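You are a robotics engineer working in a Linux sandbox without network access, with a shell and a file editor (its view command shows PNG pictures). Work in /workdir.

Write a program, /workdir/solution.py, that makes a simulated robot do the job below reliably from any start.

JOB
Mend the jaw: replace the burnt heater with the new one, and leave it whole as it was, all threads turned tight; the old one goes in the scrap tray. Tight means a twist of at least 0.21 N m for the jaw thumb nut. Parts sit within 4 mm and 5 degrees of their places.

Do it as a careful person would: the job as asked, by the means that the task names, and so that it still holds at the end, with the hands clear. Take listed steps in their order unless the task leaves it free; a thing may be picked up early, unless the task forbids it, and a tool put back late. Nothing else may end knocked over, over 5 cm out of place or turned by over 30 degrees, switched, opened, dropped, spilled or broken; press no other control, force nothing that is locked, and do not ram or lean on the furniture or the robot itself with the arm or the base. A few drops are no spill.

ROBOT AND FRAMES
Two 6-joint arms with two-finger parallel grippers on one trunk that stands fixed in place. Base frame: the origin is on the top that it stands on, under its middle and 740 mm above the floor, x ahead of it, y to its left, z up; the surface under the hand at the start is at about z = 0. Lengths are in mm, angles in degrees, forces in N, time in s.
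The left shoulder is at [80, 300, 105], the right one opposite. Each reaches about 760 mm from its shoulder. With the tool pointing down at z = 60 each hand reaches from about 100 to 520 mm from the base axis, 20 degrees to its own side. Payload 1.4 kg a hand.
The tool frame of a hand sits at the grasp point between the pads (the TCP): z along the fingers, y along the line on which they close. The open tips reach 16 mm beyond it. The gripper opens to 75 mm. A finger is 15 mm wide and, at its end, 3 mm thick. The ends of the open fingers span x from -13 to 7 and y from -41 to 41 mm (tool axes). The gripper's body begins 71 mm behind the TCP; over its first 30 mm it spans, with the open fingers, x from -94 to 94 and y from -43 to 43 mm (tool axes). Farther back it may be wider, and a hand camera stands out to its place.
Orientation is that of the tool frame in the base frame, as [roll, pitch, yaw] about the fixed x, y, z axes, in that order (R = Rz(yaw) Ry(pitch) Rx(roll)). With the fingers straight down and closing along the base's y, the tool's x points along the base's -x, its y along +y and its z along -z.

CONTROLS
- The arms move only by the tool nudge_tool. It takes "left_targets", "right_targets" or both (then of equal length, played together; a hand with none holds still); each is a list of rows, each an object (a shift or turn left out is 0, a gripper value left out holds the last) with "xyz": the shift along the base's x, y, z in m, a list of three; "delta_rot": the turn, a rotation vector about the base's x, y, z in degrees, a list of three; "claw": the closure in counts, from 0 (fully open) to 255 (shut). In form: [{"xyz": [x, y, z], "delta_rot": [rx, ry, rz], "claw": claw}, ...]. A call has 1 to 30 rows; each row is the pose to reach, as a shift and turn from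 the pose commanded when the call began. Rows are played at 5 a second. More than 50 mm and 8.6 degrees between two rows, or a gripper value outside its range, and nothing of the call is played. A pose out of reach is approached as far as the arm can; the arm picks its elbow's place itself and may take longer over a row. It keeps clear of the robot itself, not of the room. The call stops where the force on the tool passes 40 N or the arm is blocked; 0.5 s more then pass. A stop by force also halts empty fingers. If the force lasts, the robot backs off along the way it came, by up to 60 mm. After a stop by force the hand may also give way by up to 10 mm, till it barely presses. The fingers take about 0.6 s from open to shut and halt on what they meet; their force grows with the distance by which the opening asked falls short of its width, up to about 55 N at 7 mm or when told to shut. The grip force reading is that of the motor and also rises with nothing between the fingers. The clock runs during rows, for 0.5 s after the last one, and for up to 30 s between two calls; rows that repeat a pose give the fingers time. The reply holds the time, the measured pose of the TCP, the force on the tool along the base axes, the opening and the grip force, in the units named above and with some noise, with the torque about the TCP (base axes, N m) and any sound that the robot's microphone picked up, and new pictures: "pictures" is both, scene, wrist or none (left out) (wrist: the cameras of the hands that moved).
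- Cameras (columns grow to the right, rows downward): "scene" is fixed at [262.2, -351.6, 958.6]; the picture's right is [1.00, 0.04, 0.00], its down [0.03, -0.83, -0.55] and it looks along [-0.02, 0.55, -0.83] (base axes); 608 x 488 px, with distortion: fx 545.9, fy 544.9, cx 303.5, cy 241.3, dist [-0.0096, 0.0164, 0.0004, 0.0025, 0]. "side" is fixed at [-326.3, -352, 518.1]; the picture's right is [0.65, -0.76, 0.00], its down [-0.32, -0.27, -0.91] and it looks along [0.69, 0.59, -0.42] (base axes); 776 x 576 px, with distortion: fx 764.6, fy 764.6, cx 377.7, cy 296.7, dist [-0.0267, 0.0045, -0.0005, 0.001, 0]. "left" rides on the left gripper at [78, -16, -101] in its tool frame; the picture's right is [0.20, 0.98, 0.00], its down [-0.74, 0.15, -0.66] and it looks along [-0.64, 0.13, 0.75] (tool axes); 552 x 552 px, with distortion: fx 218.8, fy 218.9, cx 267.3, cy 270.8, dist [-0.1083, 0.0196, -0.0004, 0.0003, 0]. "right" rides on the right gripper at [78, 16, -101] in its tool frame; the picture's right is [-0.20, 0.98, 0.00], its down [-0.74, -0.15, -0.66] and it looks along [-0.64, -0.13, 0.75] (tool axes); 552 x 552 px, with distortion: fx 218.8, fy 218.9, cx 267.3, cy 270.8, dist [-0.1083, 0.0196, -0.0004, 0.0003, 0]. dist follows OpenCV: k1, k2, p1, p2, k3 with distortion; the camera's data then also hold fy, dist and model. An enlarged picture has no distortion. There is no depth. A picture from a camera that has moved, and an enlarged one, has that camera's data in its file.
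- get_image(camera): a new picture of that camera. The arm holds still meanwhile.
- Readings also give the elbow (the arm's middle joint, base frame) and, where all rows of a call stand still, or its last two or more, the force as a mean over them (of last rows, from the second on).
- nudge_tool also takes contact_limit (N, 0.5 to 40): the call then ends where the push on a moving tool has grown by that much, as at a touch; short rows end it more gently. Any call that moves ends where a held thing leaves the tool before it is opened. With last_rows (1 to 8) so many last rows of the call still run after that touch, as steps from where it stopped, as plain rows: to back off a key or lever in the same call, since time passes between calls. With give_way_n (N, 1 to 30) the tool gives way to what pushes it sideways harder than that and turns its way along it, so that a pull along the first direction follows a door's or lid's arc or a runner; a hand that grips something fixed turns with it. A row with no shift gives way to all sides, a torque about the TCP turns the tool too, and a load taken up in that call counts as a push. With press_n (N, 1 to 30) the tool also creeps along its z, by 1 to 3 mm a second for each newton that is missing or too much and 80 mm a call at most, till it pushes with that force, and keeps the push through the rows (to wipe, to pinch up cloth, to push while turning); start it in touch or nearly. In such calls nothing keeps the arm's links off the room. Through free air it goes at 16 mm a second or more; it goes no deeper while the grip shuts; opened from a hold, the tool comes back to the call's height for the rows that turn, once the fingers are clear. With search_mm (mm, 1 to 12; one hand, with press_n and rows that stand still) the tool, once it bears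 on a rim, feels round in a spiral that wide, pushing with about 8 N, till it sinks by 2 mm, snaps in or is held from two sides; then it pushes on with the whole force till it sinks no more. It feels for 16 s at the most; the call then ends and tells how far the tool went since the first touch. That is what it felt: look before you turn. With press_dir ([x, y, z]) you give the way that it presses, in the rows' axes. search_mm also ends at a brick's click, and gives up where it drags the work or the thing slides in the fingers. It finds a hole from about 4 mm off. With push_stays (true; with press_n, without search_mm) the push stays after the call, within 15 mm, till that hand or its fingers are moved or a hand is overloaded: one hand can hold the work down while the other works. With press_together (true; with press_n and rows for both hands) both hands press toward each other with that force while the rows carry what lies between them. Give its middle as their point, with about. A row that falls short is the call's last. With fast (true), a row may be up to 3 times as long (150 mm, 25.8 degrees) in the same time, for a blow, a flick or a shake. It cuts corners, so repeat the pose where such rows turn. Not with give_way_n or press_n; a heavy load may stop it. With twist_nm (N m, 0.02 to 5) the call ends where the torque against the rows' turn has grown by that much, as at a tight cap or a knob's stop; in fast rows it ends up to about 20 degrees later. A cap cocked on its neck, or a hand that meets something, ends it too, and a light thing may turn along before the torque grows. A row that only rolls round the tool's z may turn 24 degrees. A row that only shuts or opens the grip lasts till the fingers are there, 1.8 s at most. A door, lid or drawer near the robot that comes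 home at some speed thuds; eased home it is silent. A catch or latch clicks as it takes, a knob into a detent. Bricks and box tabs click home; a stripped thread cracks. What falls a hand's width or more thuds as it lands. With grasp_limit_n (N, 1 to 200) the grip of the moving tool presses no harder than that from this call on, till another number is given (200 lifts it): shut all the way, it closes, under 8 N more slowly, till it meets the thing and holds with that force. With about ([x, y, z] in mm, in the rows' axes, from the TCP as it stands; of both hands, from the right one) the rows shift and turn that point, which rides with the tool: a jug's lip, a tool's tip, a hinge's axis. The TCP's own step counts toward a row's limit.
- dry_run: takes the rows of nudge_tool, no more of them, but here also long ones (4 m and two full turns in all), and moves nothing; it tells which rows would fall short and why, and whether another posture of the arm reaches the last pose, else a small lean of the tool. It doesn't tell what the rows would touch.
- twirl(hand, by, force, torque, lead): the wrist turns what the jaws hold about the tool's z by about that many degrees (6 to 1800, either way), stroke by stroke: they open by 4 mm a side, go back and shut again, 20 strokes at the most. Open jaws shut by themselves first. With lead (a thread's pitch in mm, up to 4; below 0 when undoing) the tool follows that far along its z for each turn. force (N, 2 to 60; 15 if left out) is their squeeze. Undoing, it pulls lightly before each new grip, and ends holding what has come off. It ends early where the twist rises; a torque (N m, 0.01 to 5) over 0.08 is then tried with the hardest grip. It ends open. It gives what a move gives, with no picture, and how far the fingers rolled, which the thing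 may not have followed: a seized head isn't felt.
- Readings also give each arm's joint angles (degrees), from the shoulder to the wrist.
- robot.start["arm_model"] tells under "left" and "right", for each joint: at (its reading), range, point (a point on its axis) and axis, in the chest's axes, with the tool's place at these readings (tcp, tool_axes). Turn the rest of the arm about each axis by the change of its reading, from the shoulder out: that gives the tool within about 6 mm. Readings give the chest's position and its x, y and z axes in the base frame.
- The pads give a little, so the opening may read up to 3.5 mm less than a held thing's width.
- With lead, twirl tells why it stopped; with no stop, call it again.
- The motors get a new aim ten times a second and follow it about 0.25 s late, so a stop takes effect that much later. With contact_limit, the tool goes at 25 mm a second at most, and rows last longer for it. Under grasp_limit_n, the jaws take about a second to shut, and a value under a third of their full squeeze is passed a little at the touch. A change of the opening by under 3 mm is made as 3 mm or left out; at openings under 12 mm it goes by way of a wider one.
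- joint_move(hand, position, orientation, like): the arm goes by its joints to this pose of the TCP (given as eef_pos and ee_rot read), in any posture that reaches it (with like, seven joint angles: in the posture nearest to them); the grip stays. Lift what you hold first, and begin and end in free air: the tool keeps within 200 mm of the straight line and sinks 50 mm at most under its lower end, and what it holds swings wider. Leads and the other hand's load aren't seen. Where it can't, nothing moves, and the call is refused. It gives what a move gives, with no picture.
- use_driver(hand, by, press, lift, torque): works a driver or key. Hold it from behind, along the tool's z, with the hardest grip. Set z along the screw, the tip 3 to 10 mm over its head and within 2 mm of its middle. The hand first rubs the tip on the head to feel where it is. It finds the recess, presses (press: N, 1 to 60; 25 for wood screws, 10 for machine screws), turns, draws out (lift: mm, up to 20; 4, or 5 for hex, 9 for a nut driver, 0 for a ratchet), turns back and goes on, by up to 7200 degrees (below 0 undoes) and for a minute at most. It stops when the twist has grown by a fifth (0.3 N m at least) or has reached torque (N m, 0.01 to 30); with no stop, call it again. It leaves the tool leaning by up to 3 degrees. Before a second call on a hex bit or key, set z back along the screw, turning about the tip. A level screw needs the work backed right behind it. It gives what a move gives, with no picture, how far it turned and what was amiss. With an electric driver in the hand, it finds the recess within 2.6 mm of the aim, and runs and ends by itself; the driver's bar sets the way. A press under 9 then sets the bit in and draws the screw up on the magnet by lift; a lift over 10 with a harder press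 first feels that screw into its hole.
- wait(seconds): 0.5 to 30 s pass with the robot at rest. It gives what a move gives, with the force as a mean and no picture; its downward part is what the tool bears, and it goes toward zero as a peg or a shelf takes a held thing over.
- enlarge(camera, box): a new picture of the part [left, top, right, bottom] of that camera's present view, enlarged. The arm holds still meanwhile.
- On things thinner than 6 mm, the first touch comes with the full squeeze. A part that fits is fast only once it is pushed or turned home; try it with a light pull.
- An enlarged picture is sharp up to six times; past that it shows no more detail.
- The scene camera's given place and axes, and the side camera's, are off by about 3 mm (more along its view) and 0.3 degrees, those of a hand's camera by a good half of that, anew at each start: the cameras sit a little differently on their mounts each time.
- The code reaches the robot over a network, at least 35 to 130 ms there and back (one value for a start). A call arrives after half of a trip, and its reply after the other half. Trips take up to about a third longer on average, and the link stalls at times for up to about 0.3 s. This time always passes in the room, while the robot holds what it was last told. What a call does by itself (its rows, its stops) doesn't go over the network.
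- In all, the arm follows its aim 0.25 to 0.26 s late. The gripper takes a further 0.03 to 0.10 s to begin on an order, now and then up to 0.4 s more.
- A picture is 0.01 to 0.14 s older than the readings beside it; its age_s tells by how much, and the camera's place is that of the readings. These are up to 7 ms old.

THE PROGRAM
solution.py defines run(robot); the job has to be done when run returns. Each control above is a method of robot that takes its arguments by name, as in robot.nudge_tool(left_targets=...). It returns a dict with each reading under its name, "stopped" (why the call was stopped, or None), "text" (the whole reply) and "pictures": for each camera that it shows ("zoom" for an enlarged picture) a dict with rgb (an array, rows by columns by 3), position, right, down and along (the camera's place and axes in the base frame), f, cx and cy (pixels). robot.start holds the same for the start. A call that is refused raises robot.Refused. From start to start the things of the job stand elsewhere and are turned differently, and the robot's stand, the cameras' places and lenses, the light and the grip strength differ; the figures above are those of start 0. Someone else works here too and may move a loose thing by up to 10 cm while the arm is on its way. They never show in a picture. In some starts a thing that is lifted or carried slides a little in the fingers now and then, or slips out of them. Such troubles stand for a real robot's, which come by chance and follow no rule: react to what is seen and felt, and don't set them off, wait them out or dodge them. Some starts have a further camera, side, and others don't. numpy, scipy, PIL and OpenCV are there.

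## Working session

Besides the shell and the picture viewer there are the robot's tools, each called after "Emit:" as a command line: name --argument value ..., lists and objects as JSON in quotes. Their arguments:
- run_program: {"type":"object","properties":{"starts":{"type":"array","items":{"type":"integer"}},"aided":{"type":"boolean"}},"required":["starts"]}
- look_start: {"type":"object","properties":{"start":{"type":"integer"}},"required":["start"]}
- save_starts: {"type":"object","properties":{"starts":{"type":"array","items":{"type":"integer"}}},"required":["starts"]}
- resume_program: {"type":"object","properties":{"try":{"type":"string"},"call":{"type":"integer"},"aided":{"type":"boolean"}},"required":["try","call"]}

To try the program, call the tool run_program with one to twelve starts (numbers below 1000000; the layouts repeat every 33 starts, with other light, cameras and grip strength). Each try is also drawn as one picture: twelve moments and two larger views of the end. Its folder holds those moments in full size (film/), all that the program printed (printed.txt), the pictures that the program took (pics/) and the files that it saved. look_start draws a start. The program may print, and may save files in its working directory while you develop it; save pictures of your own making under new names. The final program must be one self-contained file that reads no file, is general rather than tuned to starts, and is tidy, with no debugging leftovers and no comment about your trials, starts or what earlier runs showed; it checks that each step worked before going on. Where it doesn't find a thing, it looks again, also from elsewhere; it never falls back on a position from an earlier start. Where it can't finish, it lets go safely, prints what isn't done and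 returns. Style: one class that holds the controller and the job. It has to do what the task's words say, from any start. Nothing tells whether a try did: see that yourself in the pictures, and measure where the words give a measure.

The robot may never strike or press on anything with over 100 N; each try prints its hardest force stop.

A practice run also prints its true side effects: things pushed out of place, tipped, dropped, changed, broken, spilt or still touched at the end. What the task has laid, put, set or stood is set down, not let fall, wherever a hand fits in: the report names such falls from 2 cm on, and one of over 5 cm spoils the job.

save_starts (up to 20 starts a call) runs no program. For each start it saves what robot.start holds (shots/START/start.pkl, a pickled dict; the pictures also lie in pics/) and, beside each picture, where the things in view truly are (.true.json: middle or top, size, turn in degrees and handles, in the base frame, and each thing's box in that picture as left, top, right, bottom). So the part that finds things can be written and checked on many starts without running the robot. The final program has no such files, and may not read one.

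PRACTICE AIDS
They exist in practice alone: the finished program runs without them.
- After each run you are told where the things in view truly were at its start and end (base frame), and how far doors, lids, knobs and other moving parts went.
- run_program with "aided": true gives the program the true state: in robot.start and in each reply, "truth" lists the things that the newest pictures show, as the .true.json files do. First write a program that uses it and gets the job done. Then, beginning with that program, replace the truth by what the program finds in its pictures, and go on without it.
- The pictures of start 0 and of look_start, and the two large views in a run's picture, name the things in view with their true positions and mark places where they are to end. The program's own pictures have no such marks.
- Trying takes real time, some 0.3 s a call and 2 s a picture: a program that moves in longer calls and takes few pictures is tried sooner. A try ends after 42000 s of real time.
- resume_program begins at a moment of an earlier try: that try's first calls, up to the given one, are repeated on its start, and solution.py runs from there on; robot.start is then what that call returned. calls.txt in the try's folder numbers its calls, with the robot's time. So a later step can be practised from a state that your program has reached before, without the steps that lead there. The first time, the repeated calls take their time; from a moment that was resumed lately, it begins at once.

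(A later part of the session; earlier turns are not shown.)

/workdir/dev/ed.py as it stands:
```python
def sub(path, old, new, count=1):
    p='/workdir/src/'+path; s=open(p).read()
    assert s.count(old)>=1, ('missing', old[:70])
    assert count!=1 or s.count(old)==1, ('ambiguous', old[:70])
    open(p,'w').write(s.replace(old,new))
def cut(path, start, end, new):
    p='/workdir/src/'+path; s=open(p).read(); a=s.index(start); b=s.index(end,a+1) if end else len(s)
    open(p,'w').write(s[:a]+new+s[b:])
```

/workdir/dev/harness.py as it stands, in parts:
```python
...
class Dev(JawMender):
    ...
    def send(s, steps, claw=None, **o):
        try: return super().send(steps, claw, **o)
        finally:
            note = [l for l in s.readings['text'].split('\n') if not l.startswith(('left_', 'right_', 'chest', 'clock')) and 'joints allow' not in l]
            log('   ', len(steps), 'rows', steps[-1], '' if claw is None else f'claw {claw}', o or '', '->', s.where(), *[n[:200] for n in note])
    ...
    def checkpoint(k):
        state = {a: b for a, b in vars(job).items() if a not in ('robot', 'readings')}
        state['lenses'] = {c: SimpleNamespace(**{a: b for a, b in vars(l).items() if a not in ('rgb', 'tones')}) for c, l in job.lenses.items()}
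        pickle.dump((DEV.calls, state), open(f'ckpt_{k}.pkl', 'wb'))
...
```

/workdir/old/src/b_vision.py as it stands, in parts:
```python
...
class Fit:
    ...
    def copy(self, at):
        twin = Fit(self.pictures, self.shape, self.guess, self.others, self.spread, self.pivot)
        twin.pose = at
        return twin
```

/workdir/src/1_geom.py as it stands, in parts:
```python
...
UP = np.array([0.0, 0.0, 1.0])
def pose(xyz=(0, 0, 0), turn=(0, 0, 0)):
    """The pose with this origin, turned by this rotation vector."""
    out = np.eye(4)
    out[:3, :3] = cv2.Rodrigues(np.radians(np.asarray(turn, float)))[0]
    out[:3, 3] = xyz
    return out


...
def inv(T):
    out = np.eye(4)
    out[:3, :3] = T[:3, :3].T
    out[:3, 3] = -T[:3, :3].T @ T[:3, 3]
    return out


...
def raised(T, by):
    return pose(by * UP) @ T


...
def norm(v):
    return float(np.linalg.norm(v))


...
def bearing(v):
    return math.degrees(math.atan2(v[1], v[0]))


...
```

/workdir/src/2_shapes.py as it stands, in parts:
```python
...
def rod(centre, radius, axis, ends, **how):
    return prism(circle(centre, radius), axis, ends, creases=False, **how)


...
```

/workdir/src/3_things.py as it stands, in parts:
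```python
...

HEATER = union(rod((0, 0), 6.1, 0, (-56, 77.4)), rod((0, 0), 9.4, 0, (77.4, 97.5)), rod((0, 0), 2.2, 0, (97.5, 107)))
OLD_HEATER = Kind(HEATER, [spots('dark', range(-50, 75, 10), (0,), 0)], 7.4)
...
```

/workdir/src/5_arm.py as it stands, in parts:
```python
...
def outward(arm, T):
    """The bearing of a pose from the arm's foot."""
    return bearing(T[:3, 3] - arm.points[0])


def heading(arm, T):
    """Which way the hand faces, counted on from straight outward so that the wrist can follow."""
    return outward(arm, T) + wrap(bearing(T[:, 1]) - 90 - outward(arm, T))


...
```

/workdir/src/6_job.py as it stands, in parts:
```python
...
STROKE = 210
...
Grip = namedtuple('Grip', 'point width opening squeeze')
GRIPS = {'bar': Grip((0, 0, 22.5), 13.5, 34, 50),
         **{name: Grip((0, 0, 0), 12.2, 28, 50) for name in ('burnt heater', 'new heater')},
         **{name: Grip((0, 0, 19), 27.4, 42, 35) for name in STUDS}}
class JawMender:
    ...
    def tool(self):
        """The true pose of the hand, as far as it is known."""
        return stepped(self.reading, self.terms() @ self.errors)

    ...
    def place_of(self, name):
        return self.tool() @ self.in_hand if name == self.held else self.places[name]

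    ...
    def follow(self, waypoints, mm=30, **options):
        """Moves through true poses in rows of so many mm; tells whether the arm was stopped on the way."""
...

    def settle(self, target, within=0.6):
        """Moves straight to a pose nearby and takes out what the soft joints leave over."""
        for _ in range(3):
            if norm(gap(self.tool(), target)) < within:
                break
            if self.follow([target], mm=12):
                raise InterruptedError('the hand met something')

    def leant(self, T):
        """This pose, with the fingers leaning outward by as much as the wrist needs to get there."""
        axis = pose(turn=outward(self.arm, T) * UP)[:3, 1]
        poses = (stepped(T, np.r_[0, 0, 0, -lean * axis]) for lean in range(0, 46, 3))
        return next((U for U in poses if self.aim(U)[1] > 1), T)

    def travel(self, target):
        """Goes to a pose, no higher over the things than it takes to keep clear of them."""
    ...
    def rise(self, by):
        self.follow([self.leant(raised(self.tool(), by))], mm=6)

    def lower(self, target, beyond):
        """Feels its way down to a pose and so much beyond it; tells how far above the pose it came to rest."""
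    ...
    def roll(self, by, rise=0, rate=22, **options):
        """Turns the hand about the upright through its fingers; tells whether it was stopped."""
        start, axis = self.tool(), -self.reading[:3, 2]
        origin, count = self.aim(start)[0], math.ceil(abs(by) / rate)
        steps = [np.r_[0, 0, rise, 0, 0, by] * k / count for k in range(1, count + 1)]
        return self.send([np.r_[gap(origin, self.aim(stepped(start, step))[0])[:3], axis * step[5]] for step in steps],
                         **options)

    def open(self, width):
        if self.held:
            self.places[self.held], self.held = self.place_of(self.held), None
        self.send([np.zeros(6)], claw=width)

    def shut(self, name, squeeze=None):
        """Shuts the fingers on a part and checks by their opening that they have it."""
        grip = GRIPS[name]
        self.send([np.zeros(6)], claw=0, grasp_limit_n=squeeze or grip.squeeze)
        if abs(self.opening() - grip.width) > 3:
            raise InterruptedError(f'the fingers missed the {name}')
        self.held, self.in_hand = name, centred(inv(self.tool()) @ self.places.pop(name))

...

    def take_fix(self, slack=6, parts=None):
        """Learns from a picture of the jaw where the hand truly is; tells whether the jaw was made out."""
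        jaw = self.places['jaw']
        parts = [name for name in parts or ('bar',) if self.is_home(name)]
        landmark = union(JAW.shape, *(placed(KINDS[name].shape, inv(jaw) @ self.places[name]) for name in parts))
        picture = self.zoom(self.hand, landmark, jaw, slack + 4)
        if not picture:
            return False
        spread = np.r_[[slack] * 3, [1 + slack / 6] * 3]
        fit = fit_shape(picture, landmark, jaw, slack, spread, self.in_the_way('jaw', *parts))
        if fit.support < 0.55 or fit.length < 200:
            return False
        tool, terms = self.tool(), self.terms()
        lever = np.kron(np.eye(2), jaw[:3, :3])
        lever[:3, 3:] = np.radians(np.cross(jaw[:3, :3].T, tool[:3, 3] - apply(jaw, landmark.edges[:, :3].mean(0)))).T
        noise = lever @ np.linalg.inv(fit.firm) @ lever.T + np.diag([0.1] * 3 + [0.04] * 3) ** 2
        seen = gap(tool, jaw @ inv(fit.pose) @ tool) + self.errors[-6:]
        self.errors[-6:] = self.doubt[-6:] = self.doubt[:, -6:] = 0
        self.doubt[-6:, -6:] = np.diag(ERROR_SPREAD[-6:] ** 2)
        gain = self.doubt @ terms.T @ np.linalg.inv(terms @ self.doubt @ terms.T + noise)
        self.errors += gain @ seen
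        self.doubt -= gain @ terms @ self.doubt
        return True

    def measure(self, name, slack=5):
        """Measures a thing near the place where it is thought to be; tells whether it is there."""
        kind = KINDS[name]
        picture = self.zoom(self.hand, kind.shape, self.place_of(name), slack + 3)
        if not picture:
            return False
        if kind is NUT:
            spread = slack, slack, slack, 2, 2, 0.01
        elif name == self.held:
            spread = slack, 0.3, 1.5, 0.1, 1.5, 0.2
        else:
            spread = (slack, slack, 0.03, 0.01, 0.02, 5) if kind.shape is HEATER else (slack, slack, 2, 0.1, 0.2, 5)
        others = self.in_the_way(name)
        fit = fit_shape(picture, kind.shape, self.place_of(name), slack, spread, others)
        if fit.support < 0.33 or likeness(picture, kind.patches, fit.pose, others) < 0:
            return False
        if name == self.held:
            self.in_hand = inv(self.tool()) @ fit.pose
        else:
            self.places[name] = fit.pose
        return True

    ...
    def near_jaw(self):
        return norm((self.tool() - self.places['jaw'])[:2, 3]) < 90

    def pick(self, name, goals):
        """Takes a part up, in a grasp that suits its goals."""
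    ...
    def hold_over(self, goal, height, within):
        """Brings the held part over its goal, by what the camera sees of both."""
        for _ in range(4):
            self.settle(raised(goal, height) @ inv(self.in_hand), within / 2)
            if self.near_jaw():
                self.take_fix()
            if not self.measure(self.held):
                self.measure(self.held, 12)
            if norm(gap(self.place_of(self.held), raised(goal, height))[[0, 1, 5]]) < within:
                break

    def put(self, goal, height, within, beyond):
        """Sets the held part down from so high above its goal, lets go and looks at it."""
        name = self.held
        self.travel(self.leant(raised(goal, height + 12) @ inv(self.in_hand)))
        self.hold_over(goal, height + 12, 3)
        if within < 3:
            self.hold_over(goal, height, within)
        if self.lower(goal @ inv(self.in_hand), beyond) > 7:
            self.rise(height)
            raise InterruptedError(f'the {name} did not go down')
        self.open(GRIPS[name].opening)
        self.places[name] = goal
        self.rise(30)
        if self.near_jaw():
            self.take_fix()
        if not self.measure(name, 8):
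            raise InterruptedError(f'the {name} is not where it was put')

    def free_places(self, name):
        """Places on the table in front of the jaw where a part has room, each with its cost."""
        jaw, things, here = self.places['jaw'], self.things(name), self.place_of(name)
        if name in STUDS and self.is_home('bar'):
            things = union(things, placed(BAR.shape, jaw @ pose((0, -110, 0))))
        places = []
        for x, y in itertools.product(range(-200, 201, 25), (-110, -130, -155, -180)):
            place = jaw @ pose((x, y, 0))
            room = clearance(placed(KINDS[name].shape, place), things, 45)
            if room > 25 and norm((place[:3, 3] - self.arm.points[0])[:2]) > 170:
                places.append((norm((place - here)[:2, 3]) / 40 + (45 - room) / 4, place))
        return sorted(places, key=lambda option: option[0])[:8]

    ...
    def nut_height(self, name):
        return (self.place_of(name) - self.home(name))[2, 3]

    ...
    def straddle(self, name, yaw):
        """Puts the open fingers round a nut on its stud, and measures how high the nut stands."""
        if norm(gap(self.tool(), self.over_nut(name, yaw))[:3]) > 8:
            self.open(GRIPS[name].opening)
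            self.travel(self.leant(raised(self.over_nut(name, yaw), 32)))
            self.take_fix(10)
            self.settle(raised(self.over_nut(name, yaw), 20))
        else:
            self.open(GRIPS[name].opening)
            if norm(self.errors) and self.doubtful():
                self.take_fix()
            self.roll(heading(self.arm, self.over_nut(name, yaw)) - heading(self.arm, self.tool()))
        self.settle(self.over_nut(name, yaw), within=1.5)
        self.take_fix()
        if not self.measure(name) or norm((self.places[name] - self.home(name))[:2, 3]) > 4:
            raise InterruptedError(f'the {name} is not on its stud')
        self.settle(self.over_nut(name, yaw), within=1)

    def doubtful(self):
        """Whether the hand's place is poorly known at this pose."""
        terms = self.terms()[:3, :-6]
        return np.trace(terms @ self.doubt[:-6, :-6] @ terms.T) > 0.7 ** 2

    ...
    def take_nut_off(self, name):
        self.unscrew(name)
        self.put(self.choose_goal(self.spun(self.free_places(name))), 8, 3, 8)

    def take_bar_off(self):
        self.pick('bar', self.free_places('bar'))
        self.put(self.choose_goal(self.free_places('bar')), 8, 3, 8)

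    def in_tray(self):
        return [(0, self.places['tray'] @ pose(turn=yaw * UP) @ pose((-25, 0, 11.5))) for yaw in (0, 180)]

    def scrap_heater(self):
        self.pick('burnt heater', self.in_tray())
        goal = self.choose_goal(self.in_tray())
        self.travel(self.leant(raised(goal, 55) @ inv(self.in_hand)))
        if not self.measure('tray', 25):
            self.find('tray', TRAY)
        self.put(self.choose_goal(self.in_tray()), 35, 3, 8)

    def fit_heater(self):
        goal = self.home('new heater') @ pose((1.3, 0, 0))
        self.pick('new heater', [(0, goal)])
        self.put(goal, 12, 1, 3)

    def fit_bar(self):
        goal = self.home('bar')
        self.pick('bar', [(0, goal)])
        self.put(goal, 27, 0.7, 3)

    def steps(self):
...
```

```bash
cd /workdir/dev && cat > e1.py <<'E'
from ed import *
sub('3_things.py',"rod((0, 0), 6.1, 0, (-56, 77.4))","rod((0, 0), 6.05, 0, (-55.5, 77.4))")
J='6_job.py'
sub(J,"""         **{name: Grip((0, 0, 0), 12.2, 28, 50) for name in ('burnt heater', 'new heater')},""",
"""         **{name: Grip((-1, 0, 0), 12.2, 28, 50) for name in ('burnt heater', 'new heater')},""")
sub(J,"""        elif name == self.held:
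            spread = slack, 0.3, 1.5, 0.1, 1.5, 0.2
        else:
            spread = (slack, slack, 0.03, 0.01, 0.02, 5) if kind.shape is HEATER else (slack, slack, 2, 0.1, 0.2, 5)
""","""        elif kind.shape is HEATER:
            spread = (slack, 0.3, 0.03, 0.01, 0.3, 0.2) if name == self.held else (slack, slack, 0.03, 0.01, 0.02, 5)
        else:
            spread = (slack, 0.3, 1.5, 0.1, 1.5, 0.2) if name == self.held else (slack, slack, 2, 0.1, 0.2, 5)
""")
cut(J,"    def put(self","    def free_places",'''    def set_down(self, goal, height, within, beyond):
        """Lowers the held part onto its goal from so high above it, and checks by touch that it got there."""
        self.travel(self.leant(raised(goal, height + 12) @ inv(self.in_hand)))
        self.hold_over(goal, height + 12, 3)
        if within < 3:
            self.hold_over(goal, height, within)
        if self.lower(goal @ inv(self.in_hand), beyond) > (3.5 if within < 3 else 7):
            self.rise(height)
            raise InterruptedError(f'the {self.held} did not go down')

    def let_go(self):
        """Opens the fingers, takes them off the part and looks where it lies."""
        name = self.held
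        self.open(GRIPS[name].opening)
        self.rise(30)
        if self.near_jaw():
            self.take_fix(parts=())
        if not self.measure(name, 8):
            raise InterruptedError(f'the {name} is not where it was put')

    def put(self, goal, height, within=3, beyond=8):
        self.set_down(goal, height, within, beyond)
        self.in_hand = inv(self.tool()) @ goal
        self.let_go()

''')
sub(J,"def take_fix(self, slack=6, parts=None):","def take_fix(self, slack=6, parts=('bar',)):")
sub(J,"for name in parts or ('bar',) if","for name in parts if")
sub(J,"self.free_places(name))), 8, 3, 8)","self.free_places(name))), 8)")
sub(J,"self.free_places('bar')), 8, 3, 8)","self.free_places('bar')), 8)")
sub(J,"self.in_tray()), 35, 3, 8)","self.in_tray()), 35)")
cut(J,"    def fit_heater","    def fit_bar",'''    def fit_heater(self):
        """Lays the heater in the groove a little short of its end, and slides it home."""
        home = self.home('new heater')
        self.pick('new heater', [(0, home)])
        self.set_down(home @ pose((4.5, 0, 0)), 12, 1, 4)
        self.follow([pose(home[:3, 0] * -6.5) @ self.tool()], mm=1.5, contact_limit=7)
        self.in_hand = inv(self.tool()) @ home
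        self.let_go()

''')
E
python3 e1.py && cd .. && ./mk all 013 5
```

```text
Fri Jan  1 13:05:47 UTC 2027
resume runs/013_start1 call 291
```

Emit:
resume_program --try "runs/013_start1" --call 291

```text
start 1: the program ran to its end; ended at 408 s after 74 calls; force stops 0; side effects: none; picture: runs/014_start1/film.png
truly, at the start (base frame, mm): new heater middle [520.0, -323.0, 26.0], turned 45.0 degrees; clamp bar middle [357.0, -138.0, 65.0], turned -45.0 degrees; jaw thumb nut middle [311.0, -120.0, 79.0], turned -45.0 degrees; jaw thumb nut middle [403.0, -156.0, 79.0], turned -45.0 degrees; burnt heater middle [375.0, -156.0, 50.0], turned 56.0 degrees; scrap tray top [159.0, 46.0, 4.0], turned -43.0 degrees; leaflet middle [494.0, 4.0, 133.0], turned -46.0 degrees; scrap tray middle [159.0, 46.0, 18.0], turned -43.0 degrees
truly, at the end (base frame, mm): new heater middle [376.0, -156.0, 50.0], turned 45.0 degrees; clamp bar middle [357.0, -138.0, 65.0], turned -45.0 degrees; jaw thumb nut middle [230.0, -159.0, 15.0], turned -7.0 degrees; jaw thumb nut middle [355.0, -281.0, 15.0], turned -29.0 degrees; burnt heater middle [161.0, 49.0, 12.0], turned -137.0 degrees; scrap tray top [159.0, 46.0, 4.0], turned -43.0 degrees; leaflet middle [494.0, 4.0, 133.0], turned -46.0 degrees; scrap tray middle [159.0, 46.0, 18.0], turned -43.0 degrees
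done fit_heater 324
done fit_bar 365
calls 365 pics 24 clock 408.1 real 91
```

```bash
cd /workdir && cat runs/014*/trace.txt | cut -c1-250 | grep -v "^    [123] rows" 
```

```text
== 5 fit_heater
 > pick new heater
 > choose_grasp new heater
 < grasp [ -1.   0.   9.   0. 180.   0.] lean 0.0
 > travel
    30 rows [ 244.13 -260.32   49.64    5.19    1.01 -134.15]   -> #294 t346.1 J[101.03 -16.45 105.23] z[ 0.12 -0.19] yaw 48.0 F[-2.4, -0.2, -1.2] Tz -0.01 w28.5 g0.0
    11 rows [ 83.97 -90.73 -32.66   1.82  -1.02 -48.28]   -> #295 t348.8 J[221.08 -20.38  74.96] z[0.01 0.08] yaw -0.4 F[1.6, 0.1, 0.4] Tz -0.02 w28.5 g0.1
  measure rest True [fit 0 sup 0.71 len 414 d [ 0.38  4.37  3.31 -0.11 -0.12  0.19]] like 0.95 J [231.23 -17.8    3.31   0.01  -0.16  -0.16] 
  measure new heater True [fit 1 sup 0.66 len 259 d [ 0.87 -1.56  0.    0.    0.   -0.08]] like 1.00 J [222.88 -16.27  28.28   0.01  -0.16  -0.24] 
  measure rest True [fit 2 sup 0.70 len 398 d [ 0.26  0.77  0.18 -0.15 -0.18  0.04]] like 0.88 J [230.87 -17.07   3.49   0.02  -0.39  -0.11] 
  measure new heater True [fit 3 sup 0.65 len 290 d [ 0.62 -1.5   0.01  0.    0.    0.  ]] like 0.86 J [222.2  -15.69  28.43   0.02  -0.39  -0.11] 
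 > lower 0
    7 rows [ -0.1   -0.29 -12.09  -0.01   0.03   0.05]  {'contact_limit': 6} -> #307 t357.0 J[220.44 -15.55  38.23] z[ 0.31 -0.05] yaw -0.2 F[2.9, -2.0, 0.1] Tz 0.02 w28.5 g0.1
 < short 0.81
    6 rows [-0.4   0.02 31.98 -0.    0.   -0.  ]   -> #309 t359.9 J[221.08 -14.42  70.43] z[0.71 0.35] yaw 0.1 F[-2.7, -0.5, -1.5] Tz -0.04 w11.5 g47.0
 > travel
    11 rows [-143.02  168.52   16.31    1.56   -0.44    0.05]   -> #310 t362.8 J[ 4.68 -1.39 82.42] z[-0.16 -0.86] yaw 0.3 F[1.5, 0.6, -1.1] Tz 0.0 w11.5 g47.0
 > hold_over 24 3
  fix True [fit 4 sup 0.78 len 677 d [ 0.23  0.37  0.37  0.01 -0.17  0.03]] change [-0.86 -0.67 -0.49 -0.02  0.19  0.01]
  measure new heater True [fit 5 sup 0.47 len 212 d [-1.13  2.   -0.18 -0.24 -0.24 -0.3 ]] like 0.67 J [ 2.12 -0.07 73.64 -0.07 -0.27 -0.28] in hand [ 1.1   0.62 11.68]
 > hold_over 12 1
  fix True [fit 6 sup 0.85 len 572 d [ 0.41 -1.2  -0.53  0.07  0.09 -0.13]] change [-0.91  0.96  0.18 -0.01 -0.06  0.15]
  measure new heater True [fit 7 sup 0.55 len 197 d [ 0.56 -1.27  0.23  0.31  0.31  0.18]] like 0.72 J [ 4.36 -0.05 61.75 -0.11  0.28  0.41] in hand [-0.19  0.1  11.46]
 > lower 4
    9 rows [  0.3    0.05 -16.43  -0.09  -0.29  -0.42]  {'contact_limit': 6} -> #319 t369.4 J[ 3.03  0.48 61.89] z[-0.22  0.19] yaw 0.2 F[-1.2, -0.7, 1.4] Tz 0.01 w11.5 g47.7 stopped in row 9 (right hand): the force on the tool changed by as much as 
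 < short 1.14
    5 rows [-4.64  4.79  0.02  0.06 -0.02  0.01]  {'contact_limit': 7} -> #320 t370.9 J[-2.19  0.65 62.02] z[0.   0.34] yaw 0.3 F[2.3, -0.8, 3.7] Tz -0.03 w11.5 g47.4
    5 rows [-0.36 -0.18 30.08 -0.   -0.    0.  ]   -> #322 t373.4 J[-3.32 -0.14 90.35] z[-0.1   0.24] yaw 0.5 F[0.1, -0.3, -0.3] Tz -0.01 w28.5 g0.0
  fix True [fit 8 sup 0.80 len 710 d [-0.23  1.08  0.41  0.1  -0.09  0.21]] change [-0.09 -1.12 -0.62 -0.14  0.12 -0.22]
  measure new heater True [fit 9 sup 0.74 len 278 d [-0.31  0.03  0.   -0.   -0.   -0.01]] like 1.00 J [-0.24 -0.2  49.3   0.   -0.   -0.01] 
== 6 fit_bar
 > pick bar
 > choose_grasp bar
 < grasp [ -0.    0.   31.5   0.  180.    0. ] lean 0.0
 > travel
    10 rows [-107.54 -152.98  -20.03   -1.92    1.04   -0.35]   -> #326 t377.4 J[  24.38 -180.25   71.24] z[-0.24 -0.57] yaw -0.4 F[0.0, -0.1, 0.8] Tz 0.01 w34.4 g0.1
  measure bar True [fit 10 sup 0.82 len 352 d [ 0.86 -0.82 -0.46 -0.07 -0.08 -0.17]] like 1.00 J [  24.83 -179.78   -1.5    -0.6     0.06   -0.11] 
  measure bar True [fit 11 sup 0.74 len 369 d [-0.34 -0.27  0.36 -0.01 -0.01 -0.09]] like 1.00 J [  24.79 -180.21   -1.14   -0.6     0.05   -0.2 ] 
 > lower 0
    6 rows [  0.86   0.16 -11.24   0.2    0.1   -0.18]  {'contact_limit': 6} -> #335 t384.2 J[  24.29 -179.74   31.49] z[-0.03 -0.69] yaw -0.1 F[-0.7, -0.9, -0.2] Tz 0.0 w34.4 g0.0
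 < short 1.13
    6 rows [-0.61  0.01 32.17 -0.   -0.    0.  ]   -> #337 t387.8 J[  26.6  -178.7    61.27] z[ 0.26 -0.59] yaw -0.3 F[-0.4, -0.3, -2.8] Tz 0.04 w13.7 g51.6
 > put 27 0.7 3
 > travel
    11 rows [105.97 152.96  59.11   2.16  -0.57   0.44]   -> #338 t390.6 J[  0.06  -0.25 122.34] z[ 0.09 -0.13] yaw 0.4 F[-1.6, -0.2, -3.7] Tz 0.01 w13.7 g51.7
 > hold_over 39 3
  fix True [fit 12 sup 0.89 len 348 d [ 0.31 -0.08  0.3   0.41 -0.3  -0.15]] change [-1.04 -0.06 -0.32 -0.13  0.04  0.08]
  measure bar True [fit 13 sup 0.82 len 350 d [-0.24  0.28  0.64 -0.76 -0.78  0.08]] like 0.86 J [-0.29 -1.91 89.7  -0.35 -1.33  0.37] in hand [-0.19  0.03 31.37]
 > hold_over 27 0.7
  fix True [fit 14 sup 0.90 len 336 d [-0.55 -0.45 -0.24  0.06 -0.02  0.05]] change [-0.05  0.21  0.11  0.05 -0.06 -0.03]
  measure bar True [fit 15 sup 0.81 len 348 d [ 0.02  0.03  0.05 -0.02 -0.03  0.02]] like 0.86 J [-0.72  1.45 76.56  0.12  0.22 -0.05] in hand [-0.18  0.07 31.32]
  fix True [fit 16 sup 0.90 len 342 d [ 0.    0.62  0.59  0.26 -0.25  0.06]] change [-0.46 -0.62 -0.23 -0.14  0.08 -0.05]
  measure bar True [fit 17 sup 0.81 len 348 d [ 0.01 -0.01  0.02 -0.03 -0.04  0.  ]] like 0.86 J [-0.27 -1.45 76.33 -0.3  -0.14  0.08] in hand [-0.19  0.07 31.3 ]
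  fix True [fit 18 sup 0.90 len 337 d [ 0.34 -0.52 -0.1   0.17 -0.14 -0.14]] change [-1.25  0.29  0.01  0.03  0.07  0.09]
  measure bar True [fit 19 sup 0.81 len 348 d [-0.   -0.    0.03  0.01  0.    0.  ]] like 0.86 J [-1.1  -1.07 76.98 -0.06  0.17  0.05] in hand [-0.19  0.07 31.27]
  fix True [fit 20 sup 0.90 len 337 d [ 0.52 -0.55  0.06  0.25 -0.27 -0.05]] change [-1.04  0.15  0.1  -0.03  0.17  0.06]
  measure bar True [fit 21 sup 0.81 len 348 d [-0.    0.01 -0.06  0.02  0.01  0.01]] like 0.86 J [-0.73 -0.52 77.22 -0.02  0.11  0.06] in hand [-0.19  0.07 31.33]
 > lower 3
    16 rows [  1.25   0.05 -30.25  -0.06  -0.09  -0.06]  {'contact_limit': 6} -> #361 t405.6 J[ 0.08  0.48 82.59] z[-1.09  0.04] yaw 0.1 F[-0.3, 0.5, -0.5] Tz -0.03 w13.7 g51.2 stopped in row 16 (right hand): the force on the tool changed by as much 
 < short 1.26
    5 rows [-0.42 -0.17 30.04  0.    0.   -0.  ]   -> #363 t408.1 J[ -0.05   1.9  110.97] z[-1.58  0.45] yaw -0.2 F[0.9, 1.1, -0.1] Tz -0.03 w33.7 g0.1
  fix True [fit 22 sup 0.88 len 349 d [-0.03  0.18  0.05  0.22 -0.22 -0.04]] change [-0.28 -0.61  0.19 -0.04  0.08  0.03]
  measure bar True [fit 23 sup 0.87 len 351 d [ 0.26 -0.37  0.    0.01  0.02 -0.01]] like 1.00 J [ 0.45 -0.08 50.   -0.    0.02 -0.01] 
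```

```bash
cd /workdir && cat > dev/s_noise.py <<'E'
def script(job, checkpoint):
    rng=np.random.default_rng(0); out=[]; cmd=np.zeros(3); r0=job.reading[:3,3].copy()
    def go(d,n=1,tag='',**o):
        nonlocal cmd
        d=np.array(d,float)
        rows=[np.r_[d*min(k,n)/n,0,0,0] for k in range(1,n+1+o.pop('hold',0))]
        job.send(rows,**o); cmd=cmd+d; res=job.reading[:3,3]-r0-cmd
        out.append((tag,d,res)); print(tag,d,'res',res)
    for i in range(8): go([0,0,0],tag='zero')
    for i in range(10): go(rng.normal(size=3)*0.3,tag='tiny')
    for i in range(10): go(rng.normal(size=3)*1.2,tag='small')
    for i in range(8): go(rng.normal(size=3)*1.2,tag='hold',hold=4)
    for i in range(5):
        go([0,0,12],n=2,tag='up'); go([0,0,-12],n=6,tag='down',contact_limit=6)
    pickle.dump(out,open('noise.pkl','wb'))
E
./mk noise 014 7
```

```text
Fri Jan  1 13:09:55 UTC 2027
resume runs/014_start1 call 365
```

Emit:
resume_program --try "runs/014_start1" --call 365

```text
start 1: the program ran to its end; ended at 456 s after 47 calls; force stops 0; side effects: none; picture: runs/015_start1/film.png
truly, at the start (base frame, mm): new heater middle [520.0, -323.0, 26.0], turned 45.0 degrees; clamp bar middle [357.0, -138.0, 65.0], turned -45.0 degrees; jaw thumb nut middle [311.0, -120.0, 79.0], turned -45.0 degrees; jaw thumb nut middle [403.0, -156.0, 79.0], turned -45.0 degrees; burnt heater middle [375.0, -156.0, 50.0], turned 56.0 degrees; scrap tray top [159.0, 46.0, 4.0], turned -43.0 degrees; leaflet middle [494.0, 4.0, 133.0], turned -46.0 degrees; scrap tray middle [159.0, 46.0, 18.0], turned -43.0 degrees
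truly, at the end (base frame, mm): new heater middle [376.0, -156.0, 50.0], turned 45.0 degrees; clamp bar middle [357.0, -138.0, 65.0], turned -45.0 degrees; jaw thumb nut middle [230.0, -159.0, 15.0], turned -7.0 degrees; jaw thumb nut middle [355.0, -281.0, 15.0], turned -29.0 degrees; burnt heater middle [161.0, 49.0, 12.0], turned -137.0 degrees; scrap tray top [159.0, 46.0, 4.0], turned -43.0 degrees; leaflet middle [494.0, 4.0, 133.0], turned -46.0 degrees; scrap tray middle [159.0, 46.0, 18.0], turned -43.0 degrees
zero [0. 0. 0.] res [0. 0. 0.]
zero [0. 0. 0.] res [0. 0. 0.]
zero [0. 0. 0.] res [0. 0. 0.]
zero [0. 0. 0.] res [0.  0.  0.1]
zero [0. 0. 0.] res [0.  0.  0.1]
zero [0. 0. 0.] res [0.  0.  0.1]
zero [0. 0. 0.] res [0.  0.  0.1]
zero [0. 0. 0.] res [-0.1  0.   0.1]
tiny [ 0.04 -0.04  0.19] res [-0.04 -0.16  0.01]
tiny [ 0.03 -0.16  0.11] res [-0.07  0.   -0.1 ]
tiny [ 0.39  0.28 -0.21] res [-0.46 -0.28  0.11]
tiny [-0.38 -0.19  0.01] res [-0.48 -0.2   0.3 ]
tiny [-0.7  -0.07 -0.37] res [-0.08 -0.03  0.87]
tiny [-0.22 -0.16 -0.09] res [-0.86 -0.27 -0.03]
tiny [ 0.12  0.31 -0.04] res [-1.09 -0.58  0.01]
tiny [ 0.41 -0.2   0.11] res [-1.   -0.78 -0.  ]
tiny [ 0.27  0.03 -0.22] res [-1.17 -0.81  0.32]
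tiny [-0.28 -0.14  0.07] res [-1.09 -0.17  0.36]
small [-1.21 -0.25 -0.19] res [-0.68 -0.02  0.85]
small [0.65 0.26 0.43] res [-0.53  0.12  0.92]
small [-0.78 -0.16  0.94] res [-0.14  0.18  0.38]
small [ 1.79 -1.51  1.82] res [-1.04 -0.01 -0.04]
small [1.62 0.94 0.32] res [-0.75 -0.15  0.65]
small [-0.38  1.75  2.35] res [-1.47 -0.7   0.29]
small [2.16 1.58 0.43] res [-1.14 -1.08  1.47]
small [-1.45 -0.01  0.79] res [-0.69 -0.87  1.18]
small [-1.55  0.47  0.52] res [-0.94 -0.25  0.76]
small [ 0.84 -1.42 -0.79] res [-0.78  0.07  1.16]
hold [-0.52 -1.4   2.09] res [-0.55  0.28 -0.13]
hold [-0.6   0.39 -0.31] res [-0.16  0.18  0.18]
hold [1.9  1.58 0.76] res [-0.26 -0.1   0.62]
hold [-2.64  0.06  0.82] res [-0.11 -0.26 -0.  ]
hold [ 1.2  -0.74  2.19] res [-0.62 -0.22  0.21]
hold [-1.58 -0.79  1.12] res [-0.53  0.77  0.59]
hold [0.06 2.4  0.23] res [-0.69 -0.23  1.06]
hold [-0.76 -0.45 -1.31] res [-2.13 -1.18  0.57]
up [ 0.  0. 12.] res [-1.13 -0.38  1.27]
down [  0.   0. -12.] res [-3.03 -0.78  0.37]
up [ 0.  0. 12.] res [-0.93 -0.38  0.77]
down [  0.   0. -12.] res [-2.63 -0.88  1.47]
up [ 0.  0. 12.] res [-1.53 -0.08  0.67]
down [  0.   0. -12.] res [-2.03 -0.78  1.07]
up [ 0.  0. 12.] res [-1.63 -0.18  1.07]
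down [  0.   0. -12.] res [-2.73 -0.58  0.47]
up [ 0.  0. 12.] res [-1.03  0.22  0.57]
down [  0.   0. -12.] res [-1.83 -0.38  1.77]
calls 412 pics 0 clock 456.4 real 37
```

```bash
cd /workdir && cat runs/015*/printed.txt
```

```text
zero [0. 0. 0.] res [0. 0. 0.]
zero [0. 0. 0.] res [0. 0. 0.]
zero [0. 0. 0.] res [0. 0. 0.]
zero [0. 0. 0.] res [0.  0.  0.1]
zero [0. 0. 0.] res [0.  0.  0.1]
zero [0. 0. 0.] res [0.  0.  0.1]
zero [0. 0. 0.] res [0.  0.  0.1]
zero [0. 0. 0.] res [-0.1  0.   0.1]
tiny [ 0.04 -0.04  0.19] res [-0.04 -0.16  0.01]
tiny [ 0.03 -0.16  0.11] res [-0.07  0.   -0.1 ]
tiny [ 0.39  0.28 -0.21] res [-0.46 -0.28  0.11]
tiny [-0.38 -0.19  0.01] res [-0.48 -0.2   0.3 ]
tiny [-0.7  -0.07 -0.37] res [-0.08 -0.03  0.87]
tiny [-0.22 -0.16 -0.09] res [-0.86 -0.27 -0.03]
tiny [ 0.12  0.31 -0.04] res [-1.09 -0.58  0.01]
tiny [ 0.41 -0.2   0.11] res [-1.   -0.78 -0.  ]
tiny [ 0.27  0.03 -0.22] res [-1.17 -0.81  0.32]
tiny [-0.28 -0.14  0.07] res [-1.09 -0.17  0.36]
small [-1.21 -0.25 -0.19] res [-0.68 -0.02  0.85]
small [0.65 0.26 0.43] res [-0.53  0.12  0.92]
small [-0.78 -0.16  0.94] res [-0.14  0.18  0.38]
small [ 1.79 -1.51  1.82] res [-1.04 -0.01 -0.04]
small [1.62 0.94 0.32] res [-0.75 -0.15  0.65]
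small [-0.38  1.75  2.35] res [-1.47 -0.7   0.29]
small [2.16 1.58 0.43] res [-1.14 -1.08  1.47]
small [-1.45 -0.01  0.79] res [-0.69 -0.87  1.18]
small [-1.55  0.47  0.52] res [-0.94 -0.25  0.76]
small [ 0.84 -1.42 -0.79] res [-0.78  0.07  1.16]
hold [-0.52 -1.4   2.09] res [-0.55  0.28 -0.13]
hold [-0.6   0.39 -0.31] res [-0.16  0.18  0.18]
hold [1.9  1.58 0.76] res [-0.26 -0.1   0.62]
hold [-2.64  0.06  0.82] res [-0.11 -0.26 -0.  ]
hold [ 1.2  -0.74  2.19] res [-0.62 -0.22  0.21]
hold [-1.58 -0.79  1.12] res [-0.53  0.77  0.59]
hold [0.06 2.4  0.23] res [-0.69 -0.23  1.06]
hold [-0.76 -0.45 -1.31] res [-2.13 -1.18  0.57]
up [ 0.  0. 12.] res [-1.13 -0.38  1.27]
down [  0.   0. -12.] res [-3.03 -0.78  0.37]
up [ 0.  0. 12.] res [-0.93 -0.38  0.77]
down [  0.   0. -12.] res [-2.63 -0.88  1.47]
up [ 0.  0. 12.] res [-1.53 -0.08  0.67]
down [  0.   0. -12.] res [-2.03 -0.78  1.07]
up [ 0.  0. 12.] res [-1.63 -0.18  1.07]
down [  0.   0. -12.] res [-2.73 -0.58  0.47]
up [ 0.  0. 12.] res [-1.03  0.22  0.57]
down [  0.   0. -12.] res [-1.83 -0.38  1.77]
calls 412 pics 0 clock 456.4 real 37
```

```bash
cd /workdir/dev && cat > e2.py <<'E'
from ed import *
J='6_job.py'
sub(J,"def settle(self, target, within=0.6):","def settle(self, target, within=0.9):")
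sub(J,"@ inv(self.in_hand), within / 2)","@ inv(self.in_hand), within * 0.7)")
sub(J,"self.put(goal, 27, 0.7, 3)","self.put(goal, 27, 1.2, 4)")
sub(J,"pose((4.5, 0, 0)), 12, 1, 4)","pose((4.5, 0, 0)), 12, 1.2, 5)")
sub(J,"if norm(self.errors) and self.doubtful():","if self.doubtful():")
E
python3 e2.py; cat > s_nut1.py <<'E'
def script(job, checkpoint):
    name='first nut'
    job.pick(name, [])
    tip = raised(job.home(name), 7)
    turn = outward(job.arm, tip) + STROKE / 2 - heading(job.arm, job.tool()) + bearing(job.place_of(name)[:,0])
    job.set_down(pose(tip[:3, 3], turn * UP), 7, 1.1, 4)
    checkpoint('tip')
    job.measure(name)
    job.roll(-STROKE, rise=-3)
    for k in range(14):
        job.straddle(name, STROKE/2)
        h=job.nut_height(name); print(k,'height',round(h,2)); 
        if h<1.6: checkpoint('low'); break
        job.shut(name,12)
        st=job.roll(-STROKE, rise=-1.5, twist_nm=0.15); print('   stopped',st,job.readings['right_torque'])
E
cd ..; ./mk nut1 014 7
```

```text
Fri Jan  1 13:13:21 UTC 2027
resume runs/014_start1 call 365
```

Emit:
resume_program --try "runs/014_start1" --call 365

```text
start 1: the program ran to its end; ended at 520 s after 97 calls; force stops 0; side effects: none; picture: runs/016_start1/film.png
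truly, at the start (base frame, mm): new heater middle [520.0, -323.0, 26.0], turned 45.0 degrees; clamp bar middle [357.0, -138.0, 65.0], turned -45.0 degrees; jaw thumb nut middle [311.0, -120.0, 79.0], turned -45.0 degrees; jaw thumb nut middle [403.0, -156.0, 79.0], turned -45.0 degrees; burnt heater middle [375.0, -156.0, 50.0], turned 56.0 degrees; scrap tray top [159.0, 46.0, 4.0], turned -43.0 degrees; leaflet middle [494.0, 4.0, 133.0], turned -46.0 degrees; scrap tray middle [159.0, 46.0, 18.0], turned -43.0 degrees
truly, at the end (base frame, mm): new heater middle [376.0, -156.0, 50.0], turned 45.0 degrees; clamp bar middle [357.0, -138.0, 65.0], turned -45.0 degrees; jaw thumb nut middle [230.0, -159.0, 15.0], turned -7.0 degrees; jaw thumb nut middle [403.0, -156.0, 81.0], turned -137.0 degrees; burnt heater middle [161.0, 49.0, 12.0], turned -137.0 degrees; scrap tray top [159.0, 46.0, 4.0], turned -43.0 degrees; leaflet middle [494.0, 4.0, 133.0], turned -46.0 degrees; scrap tray middle [159.0, 46.0, 18.0], turned -43.0 degrees
0 height 6.25
   stopped False [-0.07, 0.13, 0.04]
1 height 5.5
   stopped False [-0.04, -0.16, 0.04]
2 height 4.89
   stopped False [-0.04, -0.19, 0.05]
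3 height 4.1
   stopped False [-0.04, -0.11, 0.08]
4 height 3.11
   stopped False [-0.09, 0.05, 0.04]
5 height 2.97
   stopped False [-0.03, -0.13, 0.07]
6 height 1.82
   stopped False [0.0, -0.08, 0.03]
7 height 0.88
calls 462 pics 25 clock 520.1 real 143
```

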